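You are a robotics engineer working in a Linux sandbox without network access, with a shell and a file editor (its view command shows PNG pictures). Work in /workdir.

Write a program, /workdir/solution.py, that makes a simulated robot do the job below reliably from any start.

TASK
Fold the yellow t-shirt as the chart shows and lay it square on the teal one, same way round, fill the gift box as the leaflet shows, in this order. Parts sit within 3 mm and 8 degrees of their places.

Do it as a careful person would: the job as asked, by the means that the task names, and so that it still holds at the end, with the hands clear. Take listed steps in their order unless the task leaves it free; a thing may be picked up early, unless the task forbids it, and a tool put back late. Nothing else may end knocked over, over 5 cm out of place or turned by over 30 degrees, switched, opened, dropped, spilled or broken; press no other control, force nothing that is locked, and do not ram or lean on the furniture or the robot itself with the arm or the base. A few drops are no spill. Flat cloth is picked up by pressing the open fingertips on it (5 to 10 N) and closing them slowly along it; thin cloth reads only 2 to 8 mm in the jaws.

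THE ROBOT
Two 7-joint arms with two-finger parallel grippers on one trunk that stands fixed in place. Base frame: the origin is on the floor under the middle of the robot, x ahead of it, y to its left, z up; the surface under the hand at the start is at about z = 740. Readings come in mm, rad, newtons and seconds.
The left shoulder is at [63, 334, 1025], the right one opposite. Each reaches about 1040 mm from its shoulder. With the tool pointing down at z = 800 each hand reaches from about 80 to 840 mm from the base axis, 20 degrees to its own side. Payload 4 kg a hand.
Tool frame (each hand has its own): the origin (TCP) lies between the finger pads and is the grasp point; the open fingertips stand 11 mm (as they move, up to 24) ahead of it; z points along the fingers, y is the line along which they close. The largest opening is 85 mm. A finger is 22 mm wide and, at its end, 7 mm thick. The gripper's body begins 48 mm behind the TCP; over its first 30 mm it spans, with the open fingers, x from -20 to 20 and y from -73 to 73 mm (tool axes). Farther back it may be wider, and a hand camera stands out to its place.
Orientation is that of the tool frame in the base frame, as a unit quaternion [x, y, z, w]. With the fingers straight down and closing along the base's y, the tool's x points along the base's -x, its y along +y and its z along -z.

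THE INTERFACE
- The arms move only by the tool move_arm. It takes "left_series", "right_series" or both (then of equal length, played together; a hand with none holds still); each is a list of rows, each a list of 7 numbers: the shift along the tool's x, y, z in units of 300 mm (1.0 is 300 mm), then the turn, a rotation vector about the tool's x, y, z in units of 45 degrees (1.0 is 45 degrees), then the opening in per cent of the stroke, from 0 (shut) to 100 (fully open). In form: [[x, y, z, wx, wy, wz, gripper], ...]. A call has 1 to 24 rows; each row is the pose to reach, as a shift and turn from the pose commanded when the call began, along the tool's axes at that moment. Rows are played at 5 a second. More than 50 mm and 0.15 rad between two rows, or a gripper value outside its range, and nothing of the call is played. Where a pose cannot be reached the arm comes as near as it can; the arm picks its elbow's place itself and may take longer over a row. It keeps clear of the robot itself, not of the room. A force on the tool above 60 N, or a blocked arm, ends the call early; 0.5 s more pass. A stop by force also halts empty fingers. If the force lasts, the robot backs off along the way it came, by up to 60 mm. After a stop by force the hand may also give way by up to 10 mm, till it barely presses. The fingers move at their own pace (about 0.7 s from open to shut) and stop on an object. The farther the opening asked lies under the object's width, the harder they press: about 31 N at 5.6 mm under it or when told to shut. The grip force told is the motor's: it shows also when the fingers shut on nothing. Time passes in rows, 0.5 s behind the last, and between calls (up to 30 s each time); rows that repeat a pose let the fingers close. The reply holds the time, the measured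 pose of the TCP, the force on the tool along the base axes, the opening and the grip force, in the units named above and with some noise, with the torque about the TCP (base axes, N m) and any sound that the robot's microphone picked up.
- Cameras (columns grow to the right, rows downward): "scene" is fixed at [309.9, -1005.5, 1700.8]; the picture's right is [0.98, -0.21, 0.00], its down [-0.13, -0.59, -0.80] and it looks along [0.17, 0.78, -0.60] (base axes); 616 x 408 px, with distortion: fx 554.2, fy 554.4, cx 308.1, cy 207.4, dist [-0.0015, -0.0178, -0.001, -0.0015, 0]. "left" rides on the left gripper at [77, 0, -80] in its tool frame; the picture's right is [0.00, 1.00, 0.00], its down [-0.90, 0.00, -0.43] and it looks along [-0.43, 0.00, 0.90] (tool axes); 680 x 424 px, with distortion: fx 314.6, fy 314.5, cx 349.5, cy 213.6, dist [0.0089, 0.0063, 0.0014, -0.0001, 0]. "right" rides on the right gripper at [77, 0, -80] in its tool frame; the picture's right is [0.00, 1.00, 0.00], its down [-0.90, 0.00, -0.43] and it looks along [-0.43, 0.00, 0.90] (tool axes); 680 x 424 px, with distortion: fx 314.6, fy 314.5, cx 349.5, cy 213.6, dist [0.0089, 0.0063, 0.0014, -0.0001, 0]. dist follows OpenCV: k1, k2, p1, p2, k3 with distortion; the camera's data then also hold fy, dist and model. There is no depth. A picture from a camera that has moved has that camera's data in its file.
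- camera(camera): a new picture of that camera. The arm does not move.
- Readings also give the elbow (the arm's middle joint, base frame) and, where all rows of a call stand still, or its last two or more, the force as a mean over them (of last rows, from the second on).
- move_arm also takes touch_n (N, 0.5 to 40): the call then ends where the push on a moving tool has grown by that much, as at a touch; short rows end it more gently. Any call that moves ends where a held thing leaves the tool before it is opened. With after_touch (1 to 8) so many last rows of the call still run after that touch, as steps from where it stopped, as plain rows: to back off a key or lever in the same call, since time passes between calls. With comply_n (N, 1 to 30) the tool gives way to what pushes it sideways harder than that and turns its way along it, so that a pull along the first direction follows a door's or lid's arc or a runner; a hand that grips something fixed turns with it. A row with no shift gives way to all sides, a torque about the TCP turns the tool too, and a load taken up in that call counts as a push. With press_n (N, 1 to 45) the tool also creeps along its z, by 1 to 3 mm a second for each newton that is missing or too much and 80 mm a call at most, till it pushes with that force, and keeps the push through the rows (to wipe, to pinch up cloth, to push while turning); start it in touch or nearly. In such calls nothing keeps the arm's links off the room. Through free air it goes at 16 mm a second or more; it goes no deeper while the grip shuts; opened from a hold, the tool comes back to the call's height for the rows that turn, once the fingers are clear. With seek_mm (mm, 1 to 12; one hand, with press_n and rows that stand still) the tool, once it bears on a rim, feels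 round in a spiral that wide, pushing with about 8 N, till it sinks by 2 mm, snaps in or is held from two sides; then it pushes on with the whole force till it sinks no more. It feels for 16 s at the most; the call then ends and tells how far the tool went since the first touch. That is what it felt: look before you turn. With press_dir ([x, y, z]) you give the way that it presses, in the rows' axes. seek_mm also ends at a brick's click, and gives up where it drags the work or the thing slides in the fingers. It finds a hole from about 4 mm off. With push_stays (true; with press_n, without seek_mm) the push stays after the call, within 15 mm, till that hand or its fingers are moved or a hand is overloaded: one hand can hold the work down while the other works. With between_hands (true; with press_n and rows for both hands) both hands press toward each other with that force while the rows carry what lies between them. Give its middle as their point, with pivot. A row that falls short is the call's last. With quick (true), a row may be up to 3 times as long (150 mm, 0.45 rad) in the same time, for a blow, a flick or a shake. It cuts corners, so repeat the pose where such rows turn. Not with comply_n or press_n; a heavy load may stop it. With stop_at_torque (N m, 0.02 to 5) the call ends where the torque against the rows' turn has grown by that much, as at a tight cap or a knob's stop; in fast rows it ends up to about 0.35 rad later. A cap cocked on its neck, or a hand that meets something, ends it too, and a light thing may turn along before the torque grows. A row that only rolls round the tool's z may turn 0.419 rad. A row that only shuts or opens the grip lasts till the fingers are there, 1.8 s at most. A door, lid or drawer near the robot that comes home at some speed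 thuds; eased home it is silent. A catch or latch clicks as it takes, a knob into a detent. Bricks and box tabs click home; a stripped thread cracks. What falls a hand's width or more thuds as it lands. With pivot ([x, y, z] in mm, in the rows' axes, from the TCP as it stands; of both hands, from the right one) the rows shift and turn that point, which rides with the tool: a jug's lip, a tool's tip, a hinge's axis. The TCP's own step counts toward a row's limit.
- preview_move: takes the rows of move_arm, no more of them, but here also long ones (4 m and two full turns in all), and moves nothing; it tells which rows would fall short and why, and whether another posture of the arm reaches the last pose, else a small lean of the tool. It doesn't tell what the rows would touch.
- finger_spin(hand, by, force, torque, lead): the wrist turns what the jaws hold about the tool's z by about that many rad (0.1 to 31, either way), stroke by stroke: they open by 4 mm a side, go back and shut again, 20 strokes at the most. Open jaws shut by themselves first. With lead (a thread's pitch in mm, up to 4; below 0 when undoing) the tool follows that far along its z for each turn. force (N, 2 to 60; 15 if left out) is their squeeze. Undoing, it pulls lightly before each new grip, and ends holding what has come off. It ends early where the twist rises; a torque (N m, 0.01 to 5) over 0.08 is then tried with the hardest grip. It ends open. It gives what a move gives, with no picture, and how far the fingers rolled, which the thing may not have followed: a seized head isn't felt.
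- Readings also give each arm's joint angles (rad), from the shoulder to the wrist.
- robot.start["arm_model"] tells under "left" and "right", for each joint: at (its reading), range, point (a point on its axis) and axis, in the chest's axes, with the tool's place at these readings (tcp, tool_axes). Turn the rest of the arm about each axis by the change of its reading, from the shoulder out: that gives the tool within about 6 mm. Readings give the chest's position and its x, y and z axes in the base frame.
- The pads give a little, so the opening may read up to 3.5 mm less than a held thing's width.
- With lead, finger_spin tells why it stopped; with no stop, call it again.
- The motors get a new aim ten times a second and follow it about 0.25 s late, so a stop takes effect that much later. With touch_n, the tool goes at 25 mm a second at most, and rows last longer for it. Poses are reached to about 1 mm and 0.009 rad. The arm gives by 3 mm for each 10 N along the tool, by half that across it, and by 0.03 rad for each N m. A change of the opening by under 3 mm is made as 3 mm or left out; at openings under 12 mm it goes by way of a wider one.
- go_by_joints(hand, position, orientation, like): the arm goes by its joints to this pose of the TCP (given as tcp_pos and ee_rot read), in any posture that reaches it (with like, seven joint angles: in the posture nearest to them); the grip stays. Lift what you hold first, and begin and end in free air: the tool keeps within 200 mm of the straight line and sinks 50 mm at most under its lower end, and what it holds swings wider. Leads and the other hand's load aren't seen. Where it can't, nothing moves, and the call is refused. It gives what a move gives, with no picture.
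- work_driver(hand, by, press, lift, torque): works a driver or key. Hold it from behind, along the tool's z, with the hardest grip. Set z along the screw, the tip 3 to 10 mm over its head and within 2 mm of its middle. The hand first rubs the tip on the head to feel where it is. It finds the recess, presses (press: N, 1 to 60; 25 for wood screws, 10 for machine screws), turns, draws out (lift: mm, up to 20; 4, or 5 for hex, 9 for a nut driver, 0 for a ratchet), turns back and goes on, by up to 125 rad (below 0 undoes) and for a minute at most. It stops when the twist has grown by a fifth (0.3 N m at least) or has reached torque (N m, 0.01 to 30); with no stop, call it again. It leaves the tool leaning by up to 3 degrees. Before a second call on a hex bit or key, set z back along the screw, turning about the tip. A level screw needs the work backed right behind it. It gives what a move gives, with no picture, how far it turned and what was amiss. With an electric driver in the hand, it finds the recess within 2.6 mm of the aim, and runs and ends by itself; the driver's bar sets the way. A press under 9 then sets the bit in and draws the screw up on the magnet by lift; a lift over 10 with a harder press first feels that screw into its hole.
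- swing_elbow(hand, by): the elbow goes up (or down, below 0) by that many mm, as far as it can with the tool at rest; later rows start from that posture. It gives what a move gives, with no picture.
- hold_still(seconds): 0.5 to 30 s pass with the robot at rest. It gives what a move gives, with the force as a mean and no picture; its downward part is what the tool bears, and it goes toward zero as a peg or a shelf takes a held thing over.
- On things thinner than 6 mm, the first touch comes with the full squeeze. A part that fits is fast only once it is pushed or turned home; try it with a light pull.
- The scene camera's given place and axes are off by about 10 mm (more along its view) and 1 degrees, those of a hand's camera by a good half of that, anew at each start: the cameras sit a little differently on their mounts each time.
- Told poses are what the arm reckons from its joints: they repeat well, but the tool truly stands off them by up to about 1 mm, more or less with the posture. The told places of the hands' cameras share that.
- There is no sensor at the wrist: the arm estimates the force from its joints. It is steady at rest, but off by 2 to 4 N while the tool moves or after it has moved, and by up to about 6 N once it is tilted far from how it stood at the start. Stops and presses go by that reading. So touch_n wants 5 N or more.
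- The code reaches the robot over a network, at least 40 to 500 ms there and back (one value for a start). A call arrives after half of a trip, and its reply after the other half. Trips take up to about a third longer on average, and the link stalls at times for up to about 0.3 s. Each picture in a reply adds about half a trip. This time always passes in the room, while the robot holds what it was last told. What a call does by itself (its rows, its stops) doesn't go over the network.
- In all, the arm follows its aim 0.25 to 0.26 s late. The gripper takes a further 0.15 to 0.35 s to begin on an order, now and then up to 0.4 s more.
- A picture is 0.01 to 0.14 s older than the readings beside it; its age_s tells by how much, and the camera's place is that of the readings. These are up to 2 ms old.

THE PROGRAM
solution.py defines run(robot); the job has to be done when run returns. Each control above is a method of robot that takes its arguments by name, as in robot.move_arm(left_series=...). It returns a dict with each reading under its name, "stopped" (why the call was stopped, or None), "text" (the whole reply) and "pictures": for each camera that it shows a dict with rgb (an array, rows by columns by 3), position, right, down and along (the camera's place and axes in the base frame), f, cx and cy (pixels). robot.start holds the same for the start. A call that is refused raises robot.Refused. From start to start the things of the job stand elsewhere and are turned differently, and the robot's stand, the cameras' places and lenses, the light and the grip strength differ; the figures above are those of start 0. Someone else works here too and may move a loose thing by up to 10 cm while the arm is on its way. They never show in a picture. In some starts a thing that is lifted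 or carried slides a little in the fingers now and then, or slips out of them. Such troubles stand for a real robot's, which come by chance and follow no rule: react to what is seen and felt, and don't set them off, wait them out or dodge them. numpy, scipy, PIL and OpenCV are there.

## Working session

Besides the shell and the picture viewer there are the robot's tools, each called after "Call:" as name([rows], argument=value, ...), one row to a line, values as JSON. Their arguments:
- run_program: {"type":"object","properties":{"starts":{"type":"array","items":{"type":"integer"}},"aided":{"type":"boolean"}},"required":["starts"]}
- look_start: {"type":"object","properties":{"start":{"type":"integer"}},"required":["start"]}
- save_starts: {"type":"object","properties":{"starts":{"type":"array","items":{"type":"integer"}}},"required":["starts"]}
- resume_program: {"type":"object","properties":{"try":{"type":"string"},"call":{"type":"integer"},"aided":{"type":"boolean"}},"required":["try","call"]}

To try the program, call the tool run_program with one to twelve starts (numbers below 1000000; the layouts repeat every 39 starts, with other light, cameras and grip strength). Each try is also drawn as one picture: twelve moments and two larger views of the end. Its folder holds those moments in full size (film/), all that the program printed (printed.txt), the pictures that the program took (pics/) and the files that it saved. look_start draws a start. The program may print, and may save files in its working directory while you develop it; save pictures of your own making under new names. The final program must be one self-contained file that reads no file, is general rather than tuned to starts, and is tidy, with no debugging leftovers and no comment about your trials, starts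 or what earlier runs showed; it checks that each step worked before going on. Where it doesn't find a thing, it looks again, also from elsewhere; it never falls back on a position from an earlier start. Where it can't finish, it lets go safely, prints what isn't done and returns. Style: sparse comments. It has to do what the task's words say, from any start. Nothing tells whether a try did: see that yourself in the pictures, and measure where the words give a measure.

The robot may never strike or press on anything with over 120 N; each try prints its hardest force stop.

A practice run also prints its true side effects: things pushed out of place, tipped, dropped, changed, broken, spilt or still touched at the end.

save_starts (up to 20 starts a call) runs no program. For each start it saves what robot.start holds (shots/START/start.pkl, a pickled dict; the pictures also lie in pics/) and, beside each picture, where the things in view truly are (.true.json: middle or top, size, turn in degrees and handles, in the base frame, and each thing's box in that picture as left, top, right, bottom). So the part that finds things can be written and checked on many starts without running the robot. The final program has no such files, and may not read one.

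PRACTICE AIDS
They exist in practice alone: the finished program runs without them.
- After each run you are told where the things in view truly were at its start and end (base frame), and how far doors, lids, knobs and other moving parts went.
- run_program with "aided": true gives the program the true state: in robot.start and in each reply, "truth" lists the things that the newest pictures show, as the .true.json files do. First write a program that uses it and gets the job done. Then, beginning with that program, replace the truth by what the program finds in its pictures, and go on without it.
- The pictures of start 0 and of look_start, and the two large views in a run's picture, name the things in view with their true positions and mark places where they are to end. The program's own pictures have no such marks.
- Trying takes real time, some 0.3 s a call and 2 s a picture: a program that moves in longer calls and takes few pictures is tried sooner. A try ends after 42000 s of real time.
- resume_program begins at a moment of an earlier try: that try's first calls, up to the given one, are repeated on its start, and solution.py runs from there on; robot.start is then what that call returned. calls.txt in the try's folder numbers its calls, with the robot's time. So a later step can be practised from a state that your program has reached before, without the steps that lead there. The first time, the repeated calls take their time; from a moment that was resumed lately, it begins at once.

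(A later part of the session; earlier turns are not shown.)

```bash
cd /workdir; ls; wc -l fin/*.py; cat fin/1_geometry.py fin/4_arms.py
```

```text
build.sh
data
fin
mk.sh
pics
runs
shots
solution.py
src
start0
tools
view
  154 fin/1_geometry.py
  136 fin/2_vision.py
  180 fin/3_things.py
  104 fin/4_arms.py
  296 fin/5_bench.py
   81 fin/6_shirt.py
  186 fin/7_unfold.py
  118 fin/8_fold.py
 1255 total
"""Folds the yellow t-shirt onto the teal one, then fills the gift box. Lengths are in mm, angles in degrees."""
import itertools
import math
from collections import namedtuple

import cv2
import numpy as np
from scipy.ndimage import map_coordinates, uniform_filter1d
from scipy.optimize import least_squares, minimize
from scipy.spatial import cKDTree
from scipy.spatial.transform import Rotation as Rot

HANDS = ("left", "right")
SIDE = {"left": 1, "right": -1}
TABLE = 740.0
UPPER_ARM, FOREARM, WRIST = 421.0, 314.0, 310.0
CAMERA_AT = np.array([76.5, 0, -80.6])
CAMERA_AXES = np.array([[0, 1, 0], [-0.9026, 0, -0.4305], [-0.4305, 0, 0.9026]])
UP = np.array([0, 0, 1.0])
Pose = namedtuple("Pose", "p rot")


class Fault(Exception):
    """A step did not go as planned."""


# Geometry

def vec(*values):
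    return np.array(values, float)


def at(xy, z):
    return vec(xy[0], xy[1], z)


def unit(v):
    return np.asarray(v, float) / np.linalg.norm(v)


def bearing(v):
    return math.degrees(math.atan2(v[1], v[0]))


def heading(angle):
    return vec(math.cos(math.radians(angle)), math.sin(math.radians(angle)), 0)


def wrap(angle, period=360):
    return (angle + period / 2) % period - period / 2


def turned(angle):
    return Rot.from_euler("z", angle, degrees=True)


class Frame:
    """A frame on the table: s runs along the bearing yaw, t to its left."""

    def __init__(self, origin, yaw):
        self.origin, self.yaw = at(origin, 0), yaw
        self.along, self.left = heading(yaw), heading(yaw + 90)

    def point(self, s, t, z):
        return self.origin + np.multiply.outer(s, self.along) + np.multiply.outer(t, self.left) + np.multiply.outer(z, UP)

    def local(self, points):
        return (points - self.origin) @ np.array([self.along, self.left]).T


def shoulder(hand):
    return vec(60, 330 * SIDE[hand], 1025)


def outward(hand, p):
    return bearing(p - shoulder(hand))


def down(yaw, lean=0.0, toward=None):
    """Fingers down with the camera on the side yaw, leant so that the tips swing toward a bearing (yaw if none)."""
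    axis = heading((yaw if toward is None else toward) - 90)
    return Rot.from_rotvec(math.radians(lean) * axis) * Rot.from_euler("zx", [-yaw, 180], degrees=True)


def posture(hand, p, rot):
    """Yaw, counted without passing the end of the wrist's travel, and the rotation vector of the lean."""
    z = rot.apply(UP)
    swing = vec(z[1], -z[0], 0) * math.acos(np.clip(-z[2], -1, 1)) / max(math.hypot(z[0], z[1]), 1e-9)
    out = outward(hand, p)
    return out + wrap(bearing((Rot.from_rotvec(-swing) * rot).apply([1, 0, 0])) - out), swing


def between(hand, start, end, n):
    """n poses on the straight way from one pose to another."""
    (yaw0, swing0), (yaw1, swing1) = posture(hand, *start[:2]), posture(hand, *end[:2])
    return [(start[0] + (end[0] - start[0]) * f, Rot.from_rotvec(swing0 + (swing1 - swing0) * f) * down(yaw0 + (yaw1 - yaw0) * f))
            for f in np.arange(1, n + 1) / n]


def gaze(eye, target, yaw=0.0):
    """Pose that puts the hand's camera at eye and the target in the part of its picture that the fingers leave free."""
    along = unit(target - eye)
    right = unit(np.cross(along, heading(yaw) + 0.3 * UP))
    rot = Rot.from_matrix(np.array([right, np.cross(along, right), along]).T @ CAMERA_AXES) * Rot.from_euler("y", -10, degrees=True)
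    return eye - rot.apply(CAMERA_AT), rot


def tips(p, rot):
    """Pose that brings the lowest edge of the shut fingertips to p."""
    x, y = np.clip(rot.as_matrix()[2, :2] / 0.15, -1, 1)
    return p - rot.apply([-11 * x, -7 * y, 24]), rot


def reaches(hand, p, rot):
    return 255 < np.linalg.norm(p - rot.apply(WRIST * UP) - shoulder(hand)) < 712


def planar_joints(hand, p, lean):
    """Shoulder, elbow and wrist angles (rad) with the elbow up and the tool leant away from the shoulder."""
    d, lean = p - shoulder(hand), math.radians(lean)
    u, v = math.hypot(d[0], d[1]) - WRIST * math.sin(lean), d[2] + WRIST * math.cos(lean)
    elbow = math.acos(np.clip((u * u + v * v - UPPER_ARM ** 2 - FOREARM ** 2) / (2 * UPPER_ARM * FOREARM), -1, 1))
    upper = math.atan2(u, v) - math.atan2(FOREARM * math.sin(elbow), UPPER_ARM + FOREARM * math.cos(elbow))
    return upper, elbow, math.pi - lean - upper - elbow


def easy(hand, p, yaw):
    """The most upright orientation in which the hand reaches p with ease."""
    for lean in sorted(range(-40, 110, 2), key=abs):
        _, elbow, wrist = planar_joints(hand, p, lean)
        if 0.5 < elbow < 2.35 and abs(wrist) < 1.85:
            return down(yaw, lean, outward(hand, p))
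    raise Fault("a place is out of reach")


def eased(hand, p, rot):
    return p, rot if reaches(hand, p, rot) else easy(hand, p, posture(hand, p, rot)[0])


def links(hand, p, rot):
    """Points along the arm with its elbow up, and the arm's radius at each."""
    top, wrist = shoulder(hand), p - rot.apply(WRIST * UP)
    d, u = min(np.linalg.norm(wrist - top), UPPER_ARM + FOREARM), unit(wrist - top)
    ahead = (d * d + UPPER_ARM ** 2 - FOREARM ** 2) / (2 * d)
    elbow = top + u * ahead + unit(UP - u * u[2]) * math.sqrt(max(UPPER_ARM ** 2 - ahead ** 2, 0))
    arm = [np.linspace(top, elbow, 9), np.linspace(elbow, wrist, 7), np.linspace(wrist, p - rot.apply(110 * UP), 5)]
    gripper = p + rot.apply([(0, 40, -60), (0, -40, -60), (75, 25, -85), (75, -25, -85), (0, 0, 0)])
    return np.vstack(arm + [gripper]), np.repeat([55, 45, 25], [16, 5, 5])


def gap(left, right):
    """Clearance between the arms in these two poses."""
    (a, radius_a), (b, radius_b) = links("left", *left[:2]), links("right", *right[:2])
    return (np.linalg.norm(a[:, None] - b, axis=2) - radius_a[:, None] - radius_b).min()


# The arms

class Arms:
    """Moves the hands in the base frame. A goal is a position, an orientation and an opening; None keeps each."""

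    def __init__(self, robot):
        self.robot, self.state = robot, robot.start
        self.pose = {hand: self.measured(hand) for hand in HANDS}
        self.opening = dict.fromkeys(HANDS, 100)
        self.optics = dict.fromkeys(HANDS, ())

    def measured(self, hand):
        return Pose(np.array(self.state[hand + "_tcp_pos"], float), Rot.from_quat(self.state[hand + "_ee_rot"]))

    def width(self, hand):
        return float(self.state[hand + "_gripper_width"])

    def picture(self, hand):
        return self.robot.camera(camera=hand)["pictures"][hand]

    def look(self, hand):
        return View(self.picture(hand), *self.optics[hand])

    def series(self, paths):
        def row(start, p, rot, opening):
            back = start.rot.inv()
            return np.r_[back.apply(p - start.p) / 300, (back * rot).as_rotvec() / (math.pi / 4), opening].tolist()

        return {hand + "_series": [row(self.pose[hand], *goal) for goal in path] for hand, path in paths.items()}

    def possible(self, paths):
        return "every row is in reach" in self.robot.preview_move(**self.series(paths))["text"]

    def play(self, paths, **options):
        """Plays a list of goals for each hand. True if a touch that was asked for ended them."""
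        for first in range(0, len(next(iter(paths.values()))), 24):
            piece = {hand: path[first:first + 24] for hand, path in paths.items()}
            self.state = self.robot.move_arm(**self.series(piece), **options)
            trouble = self.state["stopped"] or ("out of reach" in self.state["text"] and "a pose was out of reach")
            for hand, path in piece.items():
                self.pose[hand] = self.measured(hand) if trouble or "press_n" in options else Pose(*path[-1][:2])
                self.opening[hand] = path[-1][2]
            if trouble and not options:
                raise Fault(trouble)
            if trouble:
                return True
        return False

    def go(self, goals, step=45, wait=0, **options):
        ends, n = {}, 1
        for hand, goal in goals.items():
            now = (*self.pose[hand], self.opening[hand])
            ends[hand] = [old if new is None else new for old, new in itertools.zip_longest(now, goal)]
            way = Rot.concatenate([now[1]] + [rot for _, rot in between(hand, now, ends[hand], 8)])
            turn = 8 * (way[:-1].inv() * way[1:]).magnitude().max()
            n = max(n, math.ceil(np.linalg.norm(ends[hand][0] - now[0]) / step), math.ceil(turn / 0.14))
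        return self.play({hand: [(*pose, end[2]) for pose in between(hand, self.pose[hand], end, n)] + [end] * wait
                          for hand, end in ends.items()}, **options)

    def move(self, hand, p=None, rot=None, opening=None, **options):
        return self.go({hand: (p, rot, opening)}, **options)

    def shift(self, hands, by, opening=None, **options):
        return self.go({hand: (self.pose[hand].p + by, None, opening) for hand in hands}, **options)

    def grip(self, hands, opening):
        self.play({hand: [(*self.pose[hand], opening)] for hand in hands})

    def rise(self, z):
        """Brings the hands that are lower straight up to z."""
        goals = {hand: eased(hand, at(p, z), rot) for hand, (p, rot) in self.pose.items() if p[2] < z - 1}
        if goals:
            self.go(goals)

    def home(self, hand, p, rot):
        """Goes to the pose by the joints, into the posture with the elbow up."""
        upper, elbow, wrist = planar_joints(hand, p, math.degrees(np.linalg.norm(posture(hand, p, rot)[1])))
        like = [-SIDE[hand] * math.radians(outward(hand, p)), upper, 0, elbow, 0, wrist, 0]
        try:
            self.state = self.robot.go_by_joints(hand=hand, position=p.tolist(), orientation=rot.as_quat().tolist(), like=like)
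        except self.robot.Refused:
            self.move(hand, p, rot)
        self.pose[hand] = self.measured(hand) if self.state["stopped"] else Pose(p, rot)

    def travel(self, goals):
        """Goes through free air, and sets right an arm whose elbow has wandered."""
        try:
            self.go(goals, wait=1)
            astray = [hand for hand in goals if abs(self.state[hand + "_joint angles"][2]) > 0.55]
        except Fault:
            astray = goals
        for hand in astray:
            self.home(hand, *goals[hand][:2])

    def unload(self):
        """Sets down whatever the hands still hold, right under them, and brings them up."""
        for hand in HANDS:
            if self.width(hand) > 0.3 and self.state[hand + "_grasp_force"] > 3:
                p, rot = self.pose[hand]
                self.move(hand, at(p, TABLE + 45), easy(hand, at(p, TABLE + 45), posture(hand, p, rot)[0]), step=5, touch_n=7)
                self.grip([hand], min(self.width(hand) / 0.85 + 25, 100))
        self.rise(TABLE + 175)
```

```bash
cd /workdir; cat fin/6_shirt.py fin/7_unfold.py
```

```text
# Seeing the shirt. In its own frame s runs from the collar to the hem, with the origin half way.

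HALF_LENGTH, HALF_WIDTH, CUFF = 220, 155, 56


class Outline(Frame):
    """The yellow shirt's silhouette in a frame on the table."""
    SPAN = 400

    def __init__(self, view, origin, yaw, z=TABLE + 4):
        super().__init__(origin, yaw)
        self.view = view
        self.grid = self.point(*np.mgrid[-self.SPAN:self.SPAN, -self.SPAN:self.SPAN], z)
        self.yellow = view.sample(view.colour(*YELLOW), self.grid) > 0.7
        contours = cv2.findContours(morph(self.yellow, cv2.MORPH_OPEN, 5), cv2.RETR_EXTERNAL, cv2.CHAIN_APPROX_NONE)[0]
        contour = max(contours, key=cv2.contourArea, default=None)
        if contour is None or cv2.contourArea(contour) < 12000:
            raise Fault("the yellow shirt was not found")
        self.mask = cv2.drawContours(np.zeros(self.yellow.shape, np.uint8), [contour], -1, 1, -1)
        self.edge = contour[:, 0, ::-1].astype(float) - self.SPAN
        self.middle = self.point(*(np.argwhere(self.mask).mean(0) - self.SPAN), TABLE)

    def covers(self, points):
        s, t = np.moveaxis(np.rint(points).astype(int).clip(-self.SPAN, self.SPAN - 1) + self.SPAN, -1, 0)
        return self.mask[s, t]

    def border(self, axis, sign, low, high):
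        """The outermost points along one axis, for each millimetre of the other one from low to high."""
        edge = self.edge[(self.edge[:, 1 - axis] >= low) & (self.edge[:, 1 - axis] <= high)]
        if not len(edge):
            raise Fault("the shirt does not lie as expected")
        places = np.unique(edge[:, 1 - axis])
        return places, np.array([sign * (sign * edge[edge[:, 1 - axis] == place, axis]).max() for place in places])

    def side(self, sign, s, half=12):
        return float(np.median(self.border(1, sign, s - half, s + half)[1]))

    def end(self, sign, t=0, half=50):
        return float(np.median(self.border(0, sign, t - half, t + half)[1]))

    def print_area(self):
        """How much of the dark print shows, in square millimetres."""
        return int(morph(morph(self.mask, cv2.MORPH_ERODE, 9) & ~self.yellow, cv2.MORPH_OPEN, 5).sum())

    def cuffs(self):
        """Places on the outline, their inward bearings and how unlike the square end of a sleeve each is."""
        a, d = np.mgrid[-38:39:2, -10:15:2]
        inside, beside = (np.abs(a) < CUFF / 2 - 3) & (d > 1), (np.abs(a) > CUFF / 2 + 3) & (d > 1)
        corners = inside & (np.abs(a) > CUFF / 2 - 10) & (d < 9)
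        edge, found = uniform_filter1d(self.edge, 13, 0, mode="wrap"), []
        for p, chord in list(zip(edge, np.roll(edge, -14, 0) - np.roll(edge, 14, 0)))[::2]:
            inward = bearing(chord) + 90
            cloth = self.covers(p + a[..., None] * heading(inward - 90)[:2] + d[..., None] * heading(inward)[:2])
            misfit = 2 - cloth[inside].mean() - cloth[corners].mean() + cloth[beside].mean() + cloth[d < -1].mean()
            found.append((misfit, self.point(*p, TABLE), self.yaw + inward))
        return sorted(found, key=lambda cuff: cuff[0])

    def body(self):
        """The outline in the shirt's own frame if its hem lies spread out on the far side, else None."""
        d, t = np.mgrid[-18:130:4, -200:201:4]

        def fit(yaw):
            frame = Frame((0, 0), yaw)
            s, across = frame.local(np.c_[self.edge, 0 * self.edge[:, 0]]).T
            sides = across[np.abs(s - s.max() + 75) < 50]
            frame = Frame(frame.point(s.max() - 3 - HALF_LENGTH, (sides.min() + sides.max()) / 2, 0), yaw)
            cloth = self.covers(frame.point(HALF_LENGTH - d, t, 0)[..., :2])
            return np.mean(cloth != ((d > 0) & (np.abs(t) < HALF_WIDTH))), frame

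        misfit, frame = min(map(fit, range(-40, 41, 2)), key=lambda found: found[0])
        if misfit < 0.07:
            return Outline(self.view, self.point(*frame.origin), self.yaw + frame.yaw).squared().squared()
        return None

    def squared(self):
        hem = self.end(1, half=80)
        axis = np.mean([np.polyfit(*self.border(1, k, hem - 220, hem - 40), 1) for k in (1, -1)], 0)
        origin = self.point(hem - HALF_LENGTH, np.polyval(axis, hem - HALF_LENGTH), 0)
        return Outline(self.view, origin, wrap(self.yaw + math.degrees(math.atan(axis[0]))))


# Handling cloth

CLOTH = TABLE + 2.5
Grip = namedtuple("Grip", "p rot slide")
Plan = namedtuple("Plan", "cost grip path")


def overlook(bench, target, z=1370, yaw=0, level=TABLE + 4):
    """The shirt's outline as the left hand sees it from this height."""
    eye = vec(min(target[0] - 20, 560 + 0.6 * (1370 - z)), target[1], z)
    aside = vec(bench.front + 220, min(target[1], bench.line) - 400, 1040), down(40)
    bench.arms.travel({"left": (*gaze(eye, at(target, TABLE)), 100), "right": (*aside, 100)})
    return Outline(bench.arms.look("left"), target, yaw, level)


def stances(hand, points, closing):
    """Orientations with a level closing line in which the hand reaches the points, each with a cost."""
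    out = outward(hand, np.mean(points, 0))
    for skew in range(-165, 181, 15):
        yaw = closing + 90 + skew
        if abs(wrap(yaw - out)) <= 115:
            leans = [lean for lean in range(-24, 56, 4) if all(reaches(hand, *tips(p, down(yaw, lean))) for p in points)]
            for lean in leans:
                if (lean - min(leans, key=abs)) % 12 == 0:
                    yield abs(wrap(skew, 180)) + 0.4 * abs(lean) + 0.1 * abs(wrap(yaw - out)), down(yaw, lean)


def choose(arms, options):
    """The cheapest plans, one for each hand, that are in reach and keep the arms apart."""
    def way(hand, plan):
        p, rot, _ = plan.grip
        return between(hand, arms.pose[hand], tips(p + 45 * UP, rot), 8) + [tips(p, rot)] + plan.path[1::2]

    ranked = {hand: [(plan, way(hand, plan)) for plan in sorted(plans, key=lambda plan: plan.cost)[:24]] for hand, plans in options.items()}
    previews = 0
    for chosen in sorted(itertools.product(*ranked.values()), key=lambda chosen: sum(plan.cost for plan, _ in chosen)):
        plans, ways = (dict(zip(options, column)) for column in zip(*chosen))
        if all(gap(*poses) > 35 for poses in zip(*(ways.get(hand, itertools.repeat(arms.pose[hand])) for hand in HANDS))):
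            if arms.possible({hand: [(*pose, 40) for pose in poses] for hand, poses in ways.items()}):
                return plans
            previews += 1
            if previews == 25:
                break
    raise Fault("the shirt cannot be reached where it lies")


def closing_line(rot, inward):
    line = unit(at(rot.apply([0, 1, 0]), 0))
    return line if line @ inward > 0 else -line


def corner_grip(shirt, k, rot, z=CLOTH):
    """A grip on a far corner, with the outer finger just off the cloth."""
    side = shirt.side(k, shirt.end(1) - 30)
    tip = shirt.point(shirt.end(1, side - 25 * k, 12), side, z)
    back, across = -shirt.along, -k * shirt.left
    line = closing_line(rot, back + across)
    share = (line @ back) ** 2 - (line @ across) ** 2
    return Grip(tip + 13 * line + 14 * abs(share) * (across if share > 0 else back), rot, 15 * line)


def fingertips(arms, hand):
    p, rot = arms.pose[hand]
    return p - tips(np.zeros(3), rot)[0]


def check_hold(arms, hands):
    if min(arms.width(hand) for hand in hands) < 0.7:
        raise Fault("the shirt is not in the fingers")


def squeeze(arms, hands):
    weak = [hand for hand in hands if arms.state[hand + "_grasp_force"] < 12]
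    if weak:
        arms.play({hand: [(*arms.pose[hand], opening) for opening in (4, 0)] for hand in weak})
    check_hold(arms, hands)


def pinch(arms, plans, opening=40):
    """Sets the open fingertips on the cloth, and shuts them while the hands slide."""
    grips = {hand: plan.grip for hand, plan in plans.items()}
    arms.go({hand: (*tips(grip.p + 45 * UP, grip.rot), opening) for hand, grip in grips.items()})
    arms.go({hand: tips(grip.p, grip.rot) for hand, grip in grips.items()}, step=20)
    if any(grip.slide.any() for grip in grips.values()):
        arms.play({hand: [(*tips(grip.p + grip.slide * k / 3, grip.rot), opening * max(2 - k, 0) / 3) for k in range(4)]
                   for hand, grip in grips.items()})
    else:
        arms.grip(grips, 0)
    arms.shift(grips, 6 * UP)
    squeeze(arms, grips)


def splayed(hand, rot, angle):
    """Leans the wrist away from the other hand."""
    return Rot.from_euler("x", -angle * SIDE[hand], degrees=True) * rot


def carrying(x, y, z, half, yaws):
    """Poses with the fingertips at x and z, either side of y."""
    places = {hand: vec(x, y + SIDE[hand] * half, z) for hand in yaws}
    rots = {hand: splayed(hand, easy(hand, p + 24 * UP, yaws[hand]), 6) for hand, p in places.items()}
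    return {hand: (p - rots[hand].apply(24 * UP), rots[hand]) for hand, p in places.items()}


def carry(arms, goals, **options):
    arms.go(goals, **options)
    check_hold(arms, goals)


def leave(arms, hands, sweep, opening=40):
    """Lets go and sweeps the open fingers over the edge, which lays it flat."""
    arms.grip(hands, opening)
    arms.go({hand: eased(hand, arms.pose[hand].p + sweep, arms.pose[hand].rot) for hand in hands}, step=20)
    arms.rise(max(arms.pose[hand].p[2] for hand in hands) + 70)


# Spreading the shirt out

HANG, VIEWS = vec(590, 300, 1120), (55, 82, 110)


def side_view(angle):
    """A level view of the hanging shirt's lower end. The hand lies on its side, which keeps the arm high."""
    rot = down(angle - 100, 52, angle - 10)
    return HANG - 230 * heading(angle) + 30 * UP - rot.apply(CAMERA_AT), rot


def hang_by_cuff(arms, p, inward):
    p = at(p + 6 * heading(inward), CLOTH)
    plans = choose(arms, {"left": [Plan(cost, Grip(p, rot, np.zeros(3)), []) for cost, rot in stances("left", [p], inward + 90)]})
    pinch(arms, plans)
    yaw = posture("left", *arms.pose["left"])[0]
    carry(arms, {"left": (at(p, 1000), easy("left", at(p, 1000), yaw))})
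    carry(arms, {"left": (HANG + vec(-35, 0, 430), down(-10, 75, 0)), "right": side_view(VIEWS[0])}, wait=12)


def lowest_tip(arms):
    """Of the tips that hang lowest, the one on the right hand's side. It is carved out of three silhouettes."""
    cells = HANG + np.stack(np.mgrid[-90:91:3, -90:91:3, -90:120:3], -1).reshape(61, -1, 3)
    cloth = np.ones(cells.shape[:2], bool)
    for angle in VIEWS:
        arms.move("right", *side_view(angle), wait=1)
        view = arms.look("right")
        silhouettes = blobs(morph(view.colour(*YELLOW) > 0.5, cv2.MORPH_CLOSE, 5), 400)
        cloth &= view.sample(np.sum(silhouettes + [0 * view.grey], 0, np.float32), cells) > 0.5
    if cloth.sum() < 30:
        raise Fault("the lower end of the hanging shirt was not seen")
    rank = cells[cloth] @ vec(0, 0.4, 1)
    return cells[cloth][rank < np.sort(rank)[3] + 9].mean(0)


def catch_other_cuff(arms):
    for _ in range(3):
        tip = lowest_tip(arms)
        before = tip - vec(0, 110, -15)
        arms.move("right", before, down(90, 80), 55)
        arms.move("right", tip + vec(0, 12, 6), step=35, wait=1)
        arms.grip(["right"], 0)
        if arms.width("right") > 0.7:
            return squeeze(arms, HANDS)
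        arms.move("right", before, opening=100)
        arms.move("right", *side_view(VIEWS[-1]))
    raise Fault("the second cuff could not be caught")


def lay_by_cuffs(bench):
    arms, yaws = bench.arms, {"left": -90, "right": 90}
    carry(arms, {"left": (vec(600, bench.line + 150, 1300), down(-90, 30, -20)), "right": (vec(600, bench.line - 150, 1130), down(90, 45, 70))})
    for x, z, wait in ((520, 1076, 2), (490, 996, 0), (220, 806, 0), (120, 766, 0)):
        carry(arms, carrying(bench.front + x, bench.line, z, 200, yaws), step=40, wait=wait)
    leave(arms, HANDS, np.zeros(3), 50)


def lay_by_hem(bench, body):
    arms = bench.arms
    plans = choose(arms, {hand: [Plan(cost, corner_grip(body, k, rot), [])
                                 for cost, rot in stances(hand, [corner_grip(body, k, down(0)).p], body.yaw + 30 * k)]
                          for hand, k in SIDE.items()})
    pinch(arms, plans)
    half = np.linalg.norm(fingertips(arms, "left") - fingertips(arms, "right")) / 2 + 1
    yaws = {hand: posture(hand, *arms.pose[hand])[0] - body.yaw for hand in HANDS}
    for x, z, wait in ((290, 980, 0), (35, 1185, 4), (485, 762, 0)):
        carry(arms, carrying(bench.front + x, bench.line, z, half, yaws), step=40, wait=wait)
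    leave(arms, HANDS, vec(35, 0, -8))
```

```bash
cd /workdir; cat fin/8_fold.py; cat src/d26.py; cat src/devcloth.py; cat src/devlog.py
```

```text
# Folding

def arc(grip, end, rot, n, rise):
    """Poses along the arc that turns the gripped edge over, flattened by rise so that the crease stays down."""
    start, turn = grip.p + grip.slide, (rot * grip.rot.inv()).as_rotvec()
    way, height = at(end - start, 0), end[2] - start[2]
    size = (way @ way + height ** 2) / (2 * np.linalg.norm(way))
    poses = []
    for f in np.arange(1, n + 1) / n:
        angle = f * (math.pi - math.asin(height / size))
        z = max(size * math.sin(angle) * (1 - (1 - rise) * math.sin(math.pi * f)), 6)
        poses.append(tips(start + unit(way) * size * (1 - math.cos(angle)) + z * UP, Rot.from_rotvec(f * turn) * grip.rot))
    return poses


def follow(arms, plans):
    arms.play({hand: [(*pose, 0) for pose in plan.path] for hand, plan in plans.items()})
    check_hold(arms, plans)


def crease(view, shirt, k, low, high):
    """How far out from the middle the crease on one side lies, or None where it is hidden."""
    s, t = np.mgrid[low:high:2, 40:160]
    grid = shirt.point(s, k * t, TABLE + 10)
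    yellow, bare = (view.sample(image, grid) > 0.5 for image in (view.colour(*YELLOW), view.table()))
    edges = [t[0, last] for row, beyond in zip(yellow, bare) if row.any()
             for last in [np.flatnonzero(row)[-1]] if beyond[last + 3:last + 9].sum() > 3]
    return float(np.median(edges)) if len(edges) > 5 else None


def peel(grip, way, rot, lead):
    """Poses that roll the gripped edge over, keeping low, in step with another edge that has lead millimetres to go."""
    start, turn, length = grip.p + grip.slide, (rot * grip.rot.inv()).as_rotvec(), np.linalg.norm(way)
    poses = []
    for f in np.arange(1, 15) / 14:
        gone = max(length - (1 - f) * max(lead, length), 0)
        z = min(6 + 7 * math.sqrt(gone), 36, 26 + (length - gone) / 3)
        poses.append(tips(start + unit(way) * gone + z * UP, Rot.from_rotvec(f * turn) * grip.rot))
    return poses


def fold_side(bench, shirt, k):
    arms, inward, hem = bench.arms, -k * shirt.left, shirt.end(1)
    aims = {"left": (74, hem - 60, hem - 8), "right": (88, -160, -60)}
    s, t = shirt.border(1, k, -150, -60)
    sleeve = shirt.point(s, uniform_filter1d(t, 15), CLOTH)
    lead = 2 * (np.abs(t).max() - 50 - aims["right"][0])

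    def grip(hand, rot):
        if hand == "left":
            return corner_grip(shirt, k, rot)
        line = closing_line(rot, inward)
        return Grip(sleeve[np.argmin(sleeve @ (line + 2 * inward))] + 14 * unit(line + 2 * inward), rot, 15 * line * (line @ inward))

    def plan(hand, cost, rot):
        taken = grip(hand, rot)
        slack = 20 if hand == "left" else 68 - 30 * (closing_line(rot, inward) @ inward) ** 2
        last = down(posture(hand, taken.p, rot)[0], 38, shirt.yaw + 90) if hand == "right" and k < 0 else rot
        way = max(2 * (abs(shirt.local(taken.p + taken.slide)[1]) - aims[hand][0]) - slack, 40)
        return Plan(cost, taken, peel(taken, way * inward, last, lead))

    ends = {hand: grip(hand, down(shirt.yaw)).p for hand in HANDS}
    plans = choose(arms, {hand: [plan(hand, *stance) for stance in stances(hand, [p, p + 160 * inward + 40 * UP], shirt.yaw + 90)]
                          for hand, p in ends.items()})
    pinch(arms, plans)
    follow(arms, plans)
    for _ in range(3):
        seen = {hand: crease(arms.look(hand), shirt, k, *aims[hand][1:]) for hand in HANDS}
        errors = {hand: t - aims[hand][0] for hand, t in seen.items() if t and t > aims[hand][0] + 2}
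        if not errors:
            break
        carry(arms, {hand: (arms.pose[hand].p + inward * min(1.8 * error, 50),) for hand, error in errors.items()}, step=15, wait=1)
    leave(arms, HANDS, 40 * inward - 8 * UP, 30)


def fold_hem(bench, shirt):
    arms, back, middle = bench.arms, -shirt.along, shirt.edge[:, 0].min() + 220

    def plan(hand, cost, rot):
        grip = corner_grip(shirt, SIDE[hand], rot, TABLE + 0.5)
        s, t = shirt.local(grip.p + grip.slide)
        flap = s - middle - 18 - 20 * (closing_line(rot, back) @ shirt.left) ** 2
        return Plan(cost, grip, arc(grip, shirt.point(middle - flap, t + 2 * SIDE[hand], TABLE + 50), splayed(hand, down(posture(hand, grip.p, rot)[0]), 12), 16, 0.75))

    plans = choose(arms, {hand: [plan(hand, *stance) for stance in stances(hand, [corner_grip(shirt, k, down(0)).p], shirt.yaw + 15 * k)]
                          for hand, k in SIDE.items()})
    pinch(arms, plans)
    follow(arms, plans)
    leave(arms, HANDS, 45 * back - 6 * UP)


def turn_over(bench, packet, teal):
    """Lifts the packet by its fold, and lays it face up on the teal shirt from the far edge toward the robot."""
    arms, length = bench.arms, packet.end(1) - packet.edge[:, 0].min()
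    for splay in range(14, 33, 3):
        grips = {hand: corner_grip(packet, k, splayed(hand, down(packet.yaw + 90), splay), TABLE + 8) for hand, k in SIDE.items()}
        if all(reaches(hand, *tips(grip.p + 45 * UP, grip.rot)) for hand, grip in grips.items()):
            break
    pinch(arms, choose(arms, {hand: [Plan(0, grip, [])] for hand, grip in grips.items()}), 46)
    middle, held = np.mean([fingertips(arms, hand) for hand in HANDS], 0), dict(arms.pose)

    def bring(p, yaw, **options):
        for pitch in range(0, 80, 2):
            turn = Rot.from_euler("zy", [yaw - packet.yaw, -pitch], degrees=True)
            goals = {hand: (p + turn.apply(held[hand].p - middle), turn * held[hand].rot) for hand in HANDS}
            if all(reaches(hand, *goal) for hand, goal in goals.items()):
                break
        carry(arms, goals, **options)

    bring(middle + 130 * UP - 50 * packet.along, packet.yaw, step=35)
    bring(at(middle, TABLE + 330) - 90 * packet.along, packet.yaw, step=35)
    bring(teal.point(-10, 0, TEAL_TOP + length + 70), teal.yaw)
    bring(teal.point(110, 0, TEAL_TOP + length + 5), teal.yaw, wait=3)
    for f in (0.5, 1):
        bring(teal.point(110 - 194 * f, 0, TEAL_TOP + length + 5 - (length - 25) * f), teal.yaw, step=25)
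    leave(arms, HANDS, -45 * teal.along)

def run(robot):
    arms = Arms(Spy(robot))
    bench = Bench(arms)
    pickle.dump(arms.optics, open('optics.pkl', 'wb'))
    clear_table(bench)
    log('front', bench.front, 'end', bench.end, 'line', bench.line, 'box', bench.box.origin)
    place = vec(bench.front + 310, bench.line, TABLE)
    o = overlook(bench, place)
    o = overlook(bench, o.middle, 1080)
    misfit, p, inward = o.cuffs()[0]
    log('cuff', misfit, p, inward)
    hang_by_cuff(arms, p, inward)
    catch_other_cuff(arms)
    lay_by_cuffs(bench)
    body = overlook(bench, place).body(); log('laid', *corners())
    lay_by_hem(bench, body)
    body = overlook(bench, place).body(); log('FLAT', body.origin, body.yaw, body.print_area(), int(body.mask.sum())); profile(body)
    for k in (1, -1):
        fold_side(bench, body, k)
        body = overlook(bench, body.origin, 1370, body.yaw, TABLE + 8); profile(body)
    fold_hem(bench, body)
    o = overlook(bench, body.point(-110, 0, 0), 1150, body.yaw)
    packet = Outline(o.view, body.origin, body.yaw, TABLE + 14); profile(packet)
    teal = Frame(bench.box.point(-3, 55, 0), bench.box.yaw)
    turn_over(bench, packet, teal)
    final_looks(arms, teal.origin)


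def corners():
    t = TRUTH['yellow t-shirt']
    return np.array(t['own_corners'] + [t['neck']]).astype(int), t['top_z'], t['lies_open']
traced('crease', lambda r, *a: (r,))
traced('lowest_tip', lambda r, *a: (r, corners()[0][1:3]))
traced('choose', lambda r, *a: [(h, round(p.cost), round(posture(h, p.grip.p, p.grip.rot)[0]), round(math.degrees(np.linalg.norm(posture(h, p.grip.p, p.grip.rot)[1])))) for h, p in r.items()])
def profile(o):
    log('   sides', [[round(o.side(k, s)) for k in (1, -1)] for s in (-170, -100, -30, 100, 180) if s < o.end(1)], 'ends', o.edge[:, 0].min(), o.end(1), *corners())
_carry = carry
def carry(arms, goals, **o):
    _carry(arms, goals, **o)
    who = caller()
    if 'turn_over' in who and o.get('wait'):
        arms.robot.camera(camera='scene'); log('   hang', *corners())
def final_looks(arms, c):
    arms.go({'left': gaze(vec(c[0] - 130, c[1] + 330, 1000), at(c, 770), -90) + (100,), 'right': gaze(vec(c[0] - 40, c[1], 1130), at(c, 770)) + (100,)})
    arms.look('left'); arms.look('right'); t = TRUTH['yellow t-shirt']; log('END', c, (np.array(t['corners']) - at(c, 765)).astype(int), t['top_z'], (corners()[0] - at(c, 765)).astype(int))


# ---- development logging ----
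import time, pickle, os
T0 = time.time()
SAVED = []
def log(*a):
    with open('log.txt', 'a') as f:
        print(*[np.round(x, 1).tolist() if isinstance(x, np.ndarray) else round(float(x), 2) if isinstance(x, (float, np.floating)) else x for x in a], file=f)
_print = print
def print(*a, **k):
    if 'file' not in k: log('PRINT', *a)
    _print(*a, **k)
def caller():
    import sys
    f = sys._getframe(2); out = []
    while f and len(out) < 2:
        if f.f_code.co_name not in ('go', 'move', 'shift', 'grip', 'look', 'wrapped', '<listcomp>', '<dictcomp>', 'play', 'picture'): out.append('%s:%d' % (f.f_code.co_name, f.f_lineno))
        f = f.f_back
    return '<'.join(out)
LAST = {}; CALLS = [0]; TRUTH = {}
class Spy:
    def __init__(self, robot):
        self.robot, self.start, self.Refused = robot, robot.start, robot.Refused
        for t in robot.start.get('truth', []): TRUTH[t['name']] = t
    def __getattr__(self, name):
        def wrapped(**k):
            try:
                r = getattr(self.robot, name)(**k)
            except self.Refused as e:
                log('REFUSED', name, caller(), str(e)[:200]); raise
            CALLS[0] += 1
            LAST.update({x: r[x] for x in r if x.startswith(('left_', 'right_', 'time_s'))})
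            for t in r.get('truth', []): TRUTH[t['name']] = t
            if name == 'preview_move':
                log(CALLS[0], 'preview', r['text'][:160].replace('\n', ' ')); return r
            s = '%d t%.0f r%.0f %s %s' % (CALLS[0], LAST.get('time_s', 0), time.time() - T0, name[:4], caller())
            if name == 'camera':
                p = dict(r['pictures'][k['camera']]); p['rgb'] = cv2.imencode('.png', p['rgb'])[1]
                os.makedirs('cap', exist_ok=True)
                pickle.dump((k['camera'], caller(), p, r.get('truth'), dict(LAST)), open('cap/%03d.pkl' % CALLS[0], 'wb'))
                log(s, k['camera']); return r
            for h in HANDS:
                if h + '_series' in k or k.get('hand') == h:
                    s += ' | %s %s F%s w%.1f g%.0f' % (h[0], np.round(r[h + '_tcp_pos'], 1).tolist(), np.round(r[h + '_contact_force']).astype(int).tolist(), r[h + '_gripper_width'], r[h + '_grasp_force'])
                    s += ' e%.0f' % r[h + '_elbow'][2]
                    if r[h + '_elbow'][2] < 1000: s += ' !!LOW'
            extra = [l for l in r['text'].split('\n') if l and not l.startswith(('left_', 'right_', 'time_s', 'chest', 'left joints', 'right joints'))]
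            if r['stopped'] or 'out of reach' in r['text'] or 'seek_mm' in k or 'sound' in r['text']: s += ' !! %s' % ' / '.join(extra)[:400]
            log(s)
            return r
        return wrapped
def traced(name, show):
    f = globals()[name]
    def wrapped(*a, **k):
        r = f(*a, **k); log('   ', name, *show(r, *a)); return r
    globals()[name] = wrapped
def _true(part):
    t = [t for n, t in TRUTH.items() if part.name in n]
    return np.array(t[0]['centre']) if t else np.zeros(3)
traced('find_part', lambda r, v, part, *a: (part.name, r[0] and r[0].p, 'err', r[0] and r[0].p - _true(part), r[0] and standing(r[0]), r[1]))
traced('fit_box', lambda r, *a: (r[0].origin, r[0].yaw, r[1]))
traced('find_box', lambda r, *a: (r.origin, r.yaw) if r else (None,))
traced('mount_error', lambda r, *a: (np.degrees(r[:3]), r[3:]))
```

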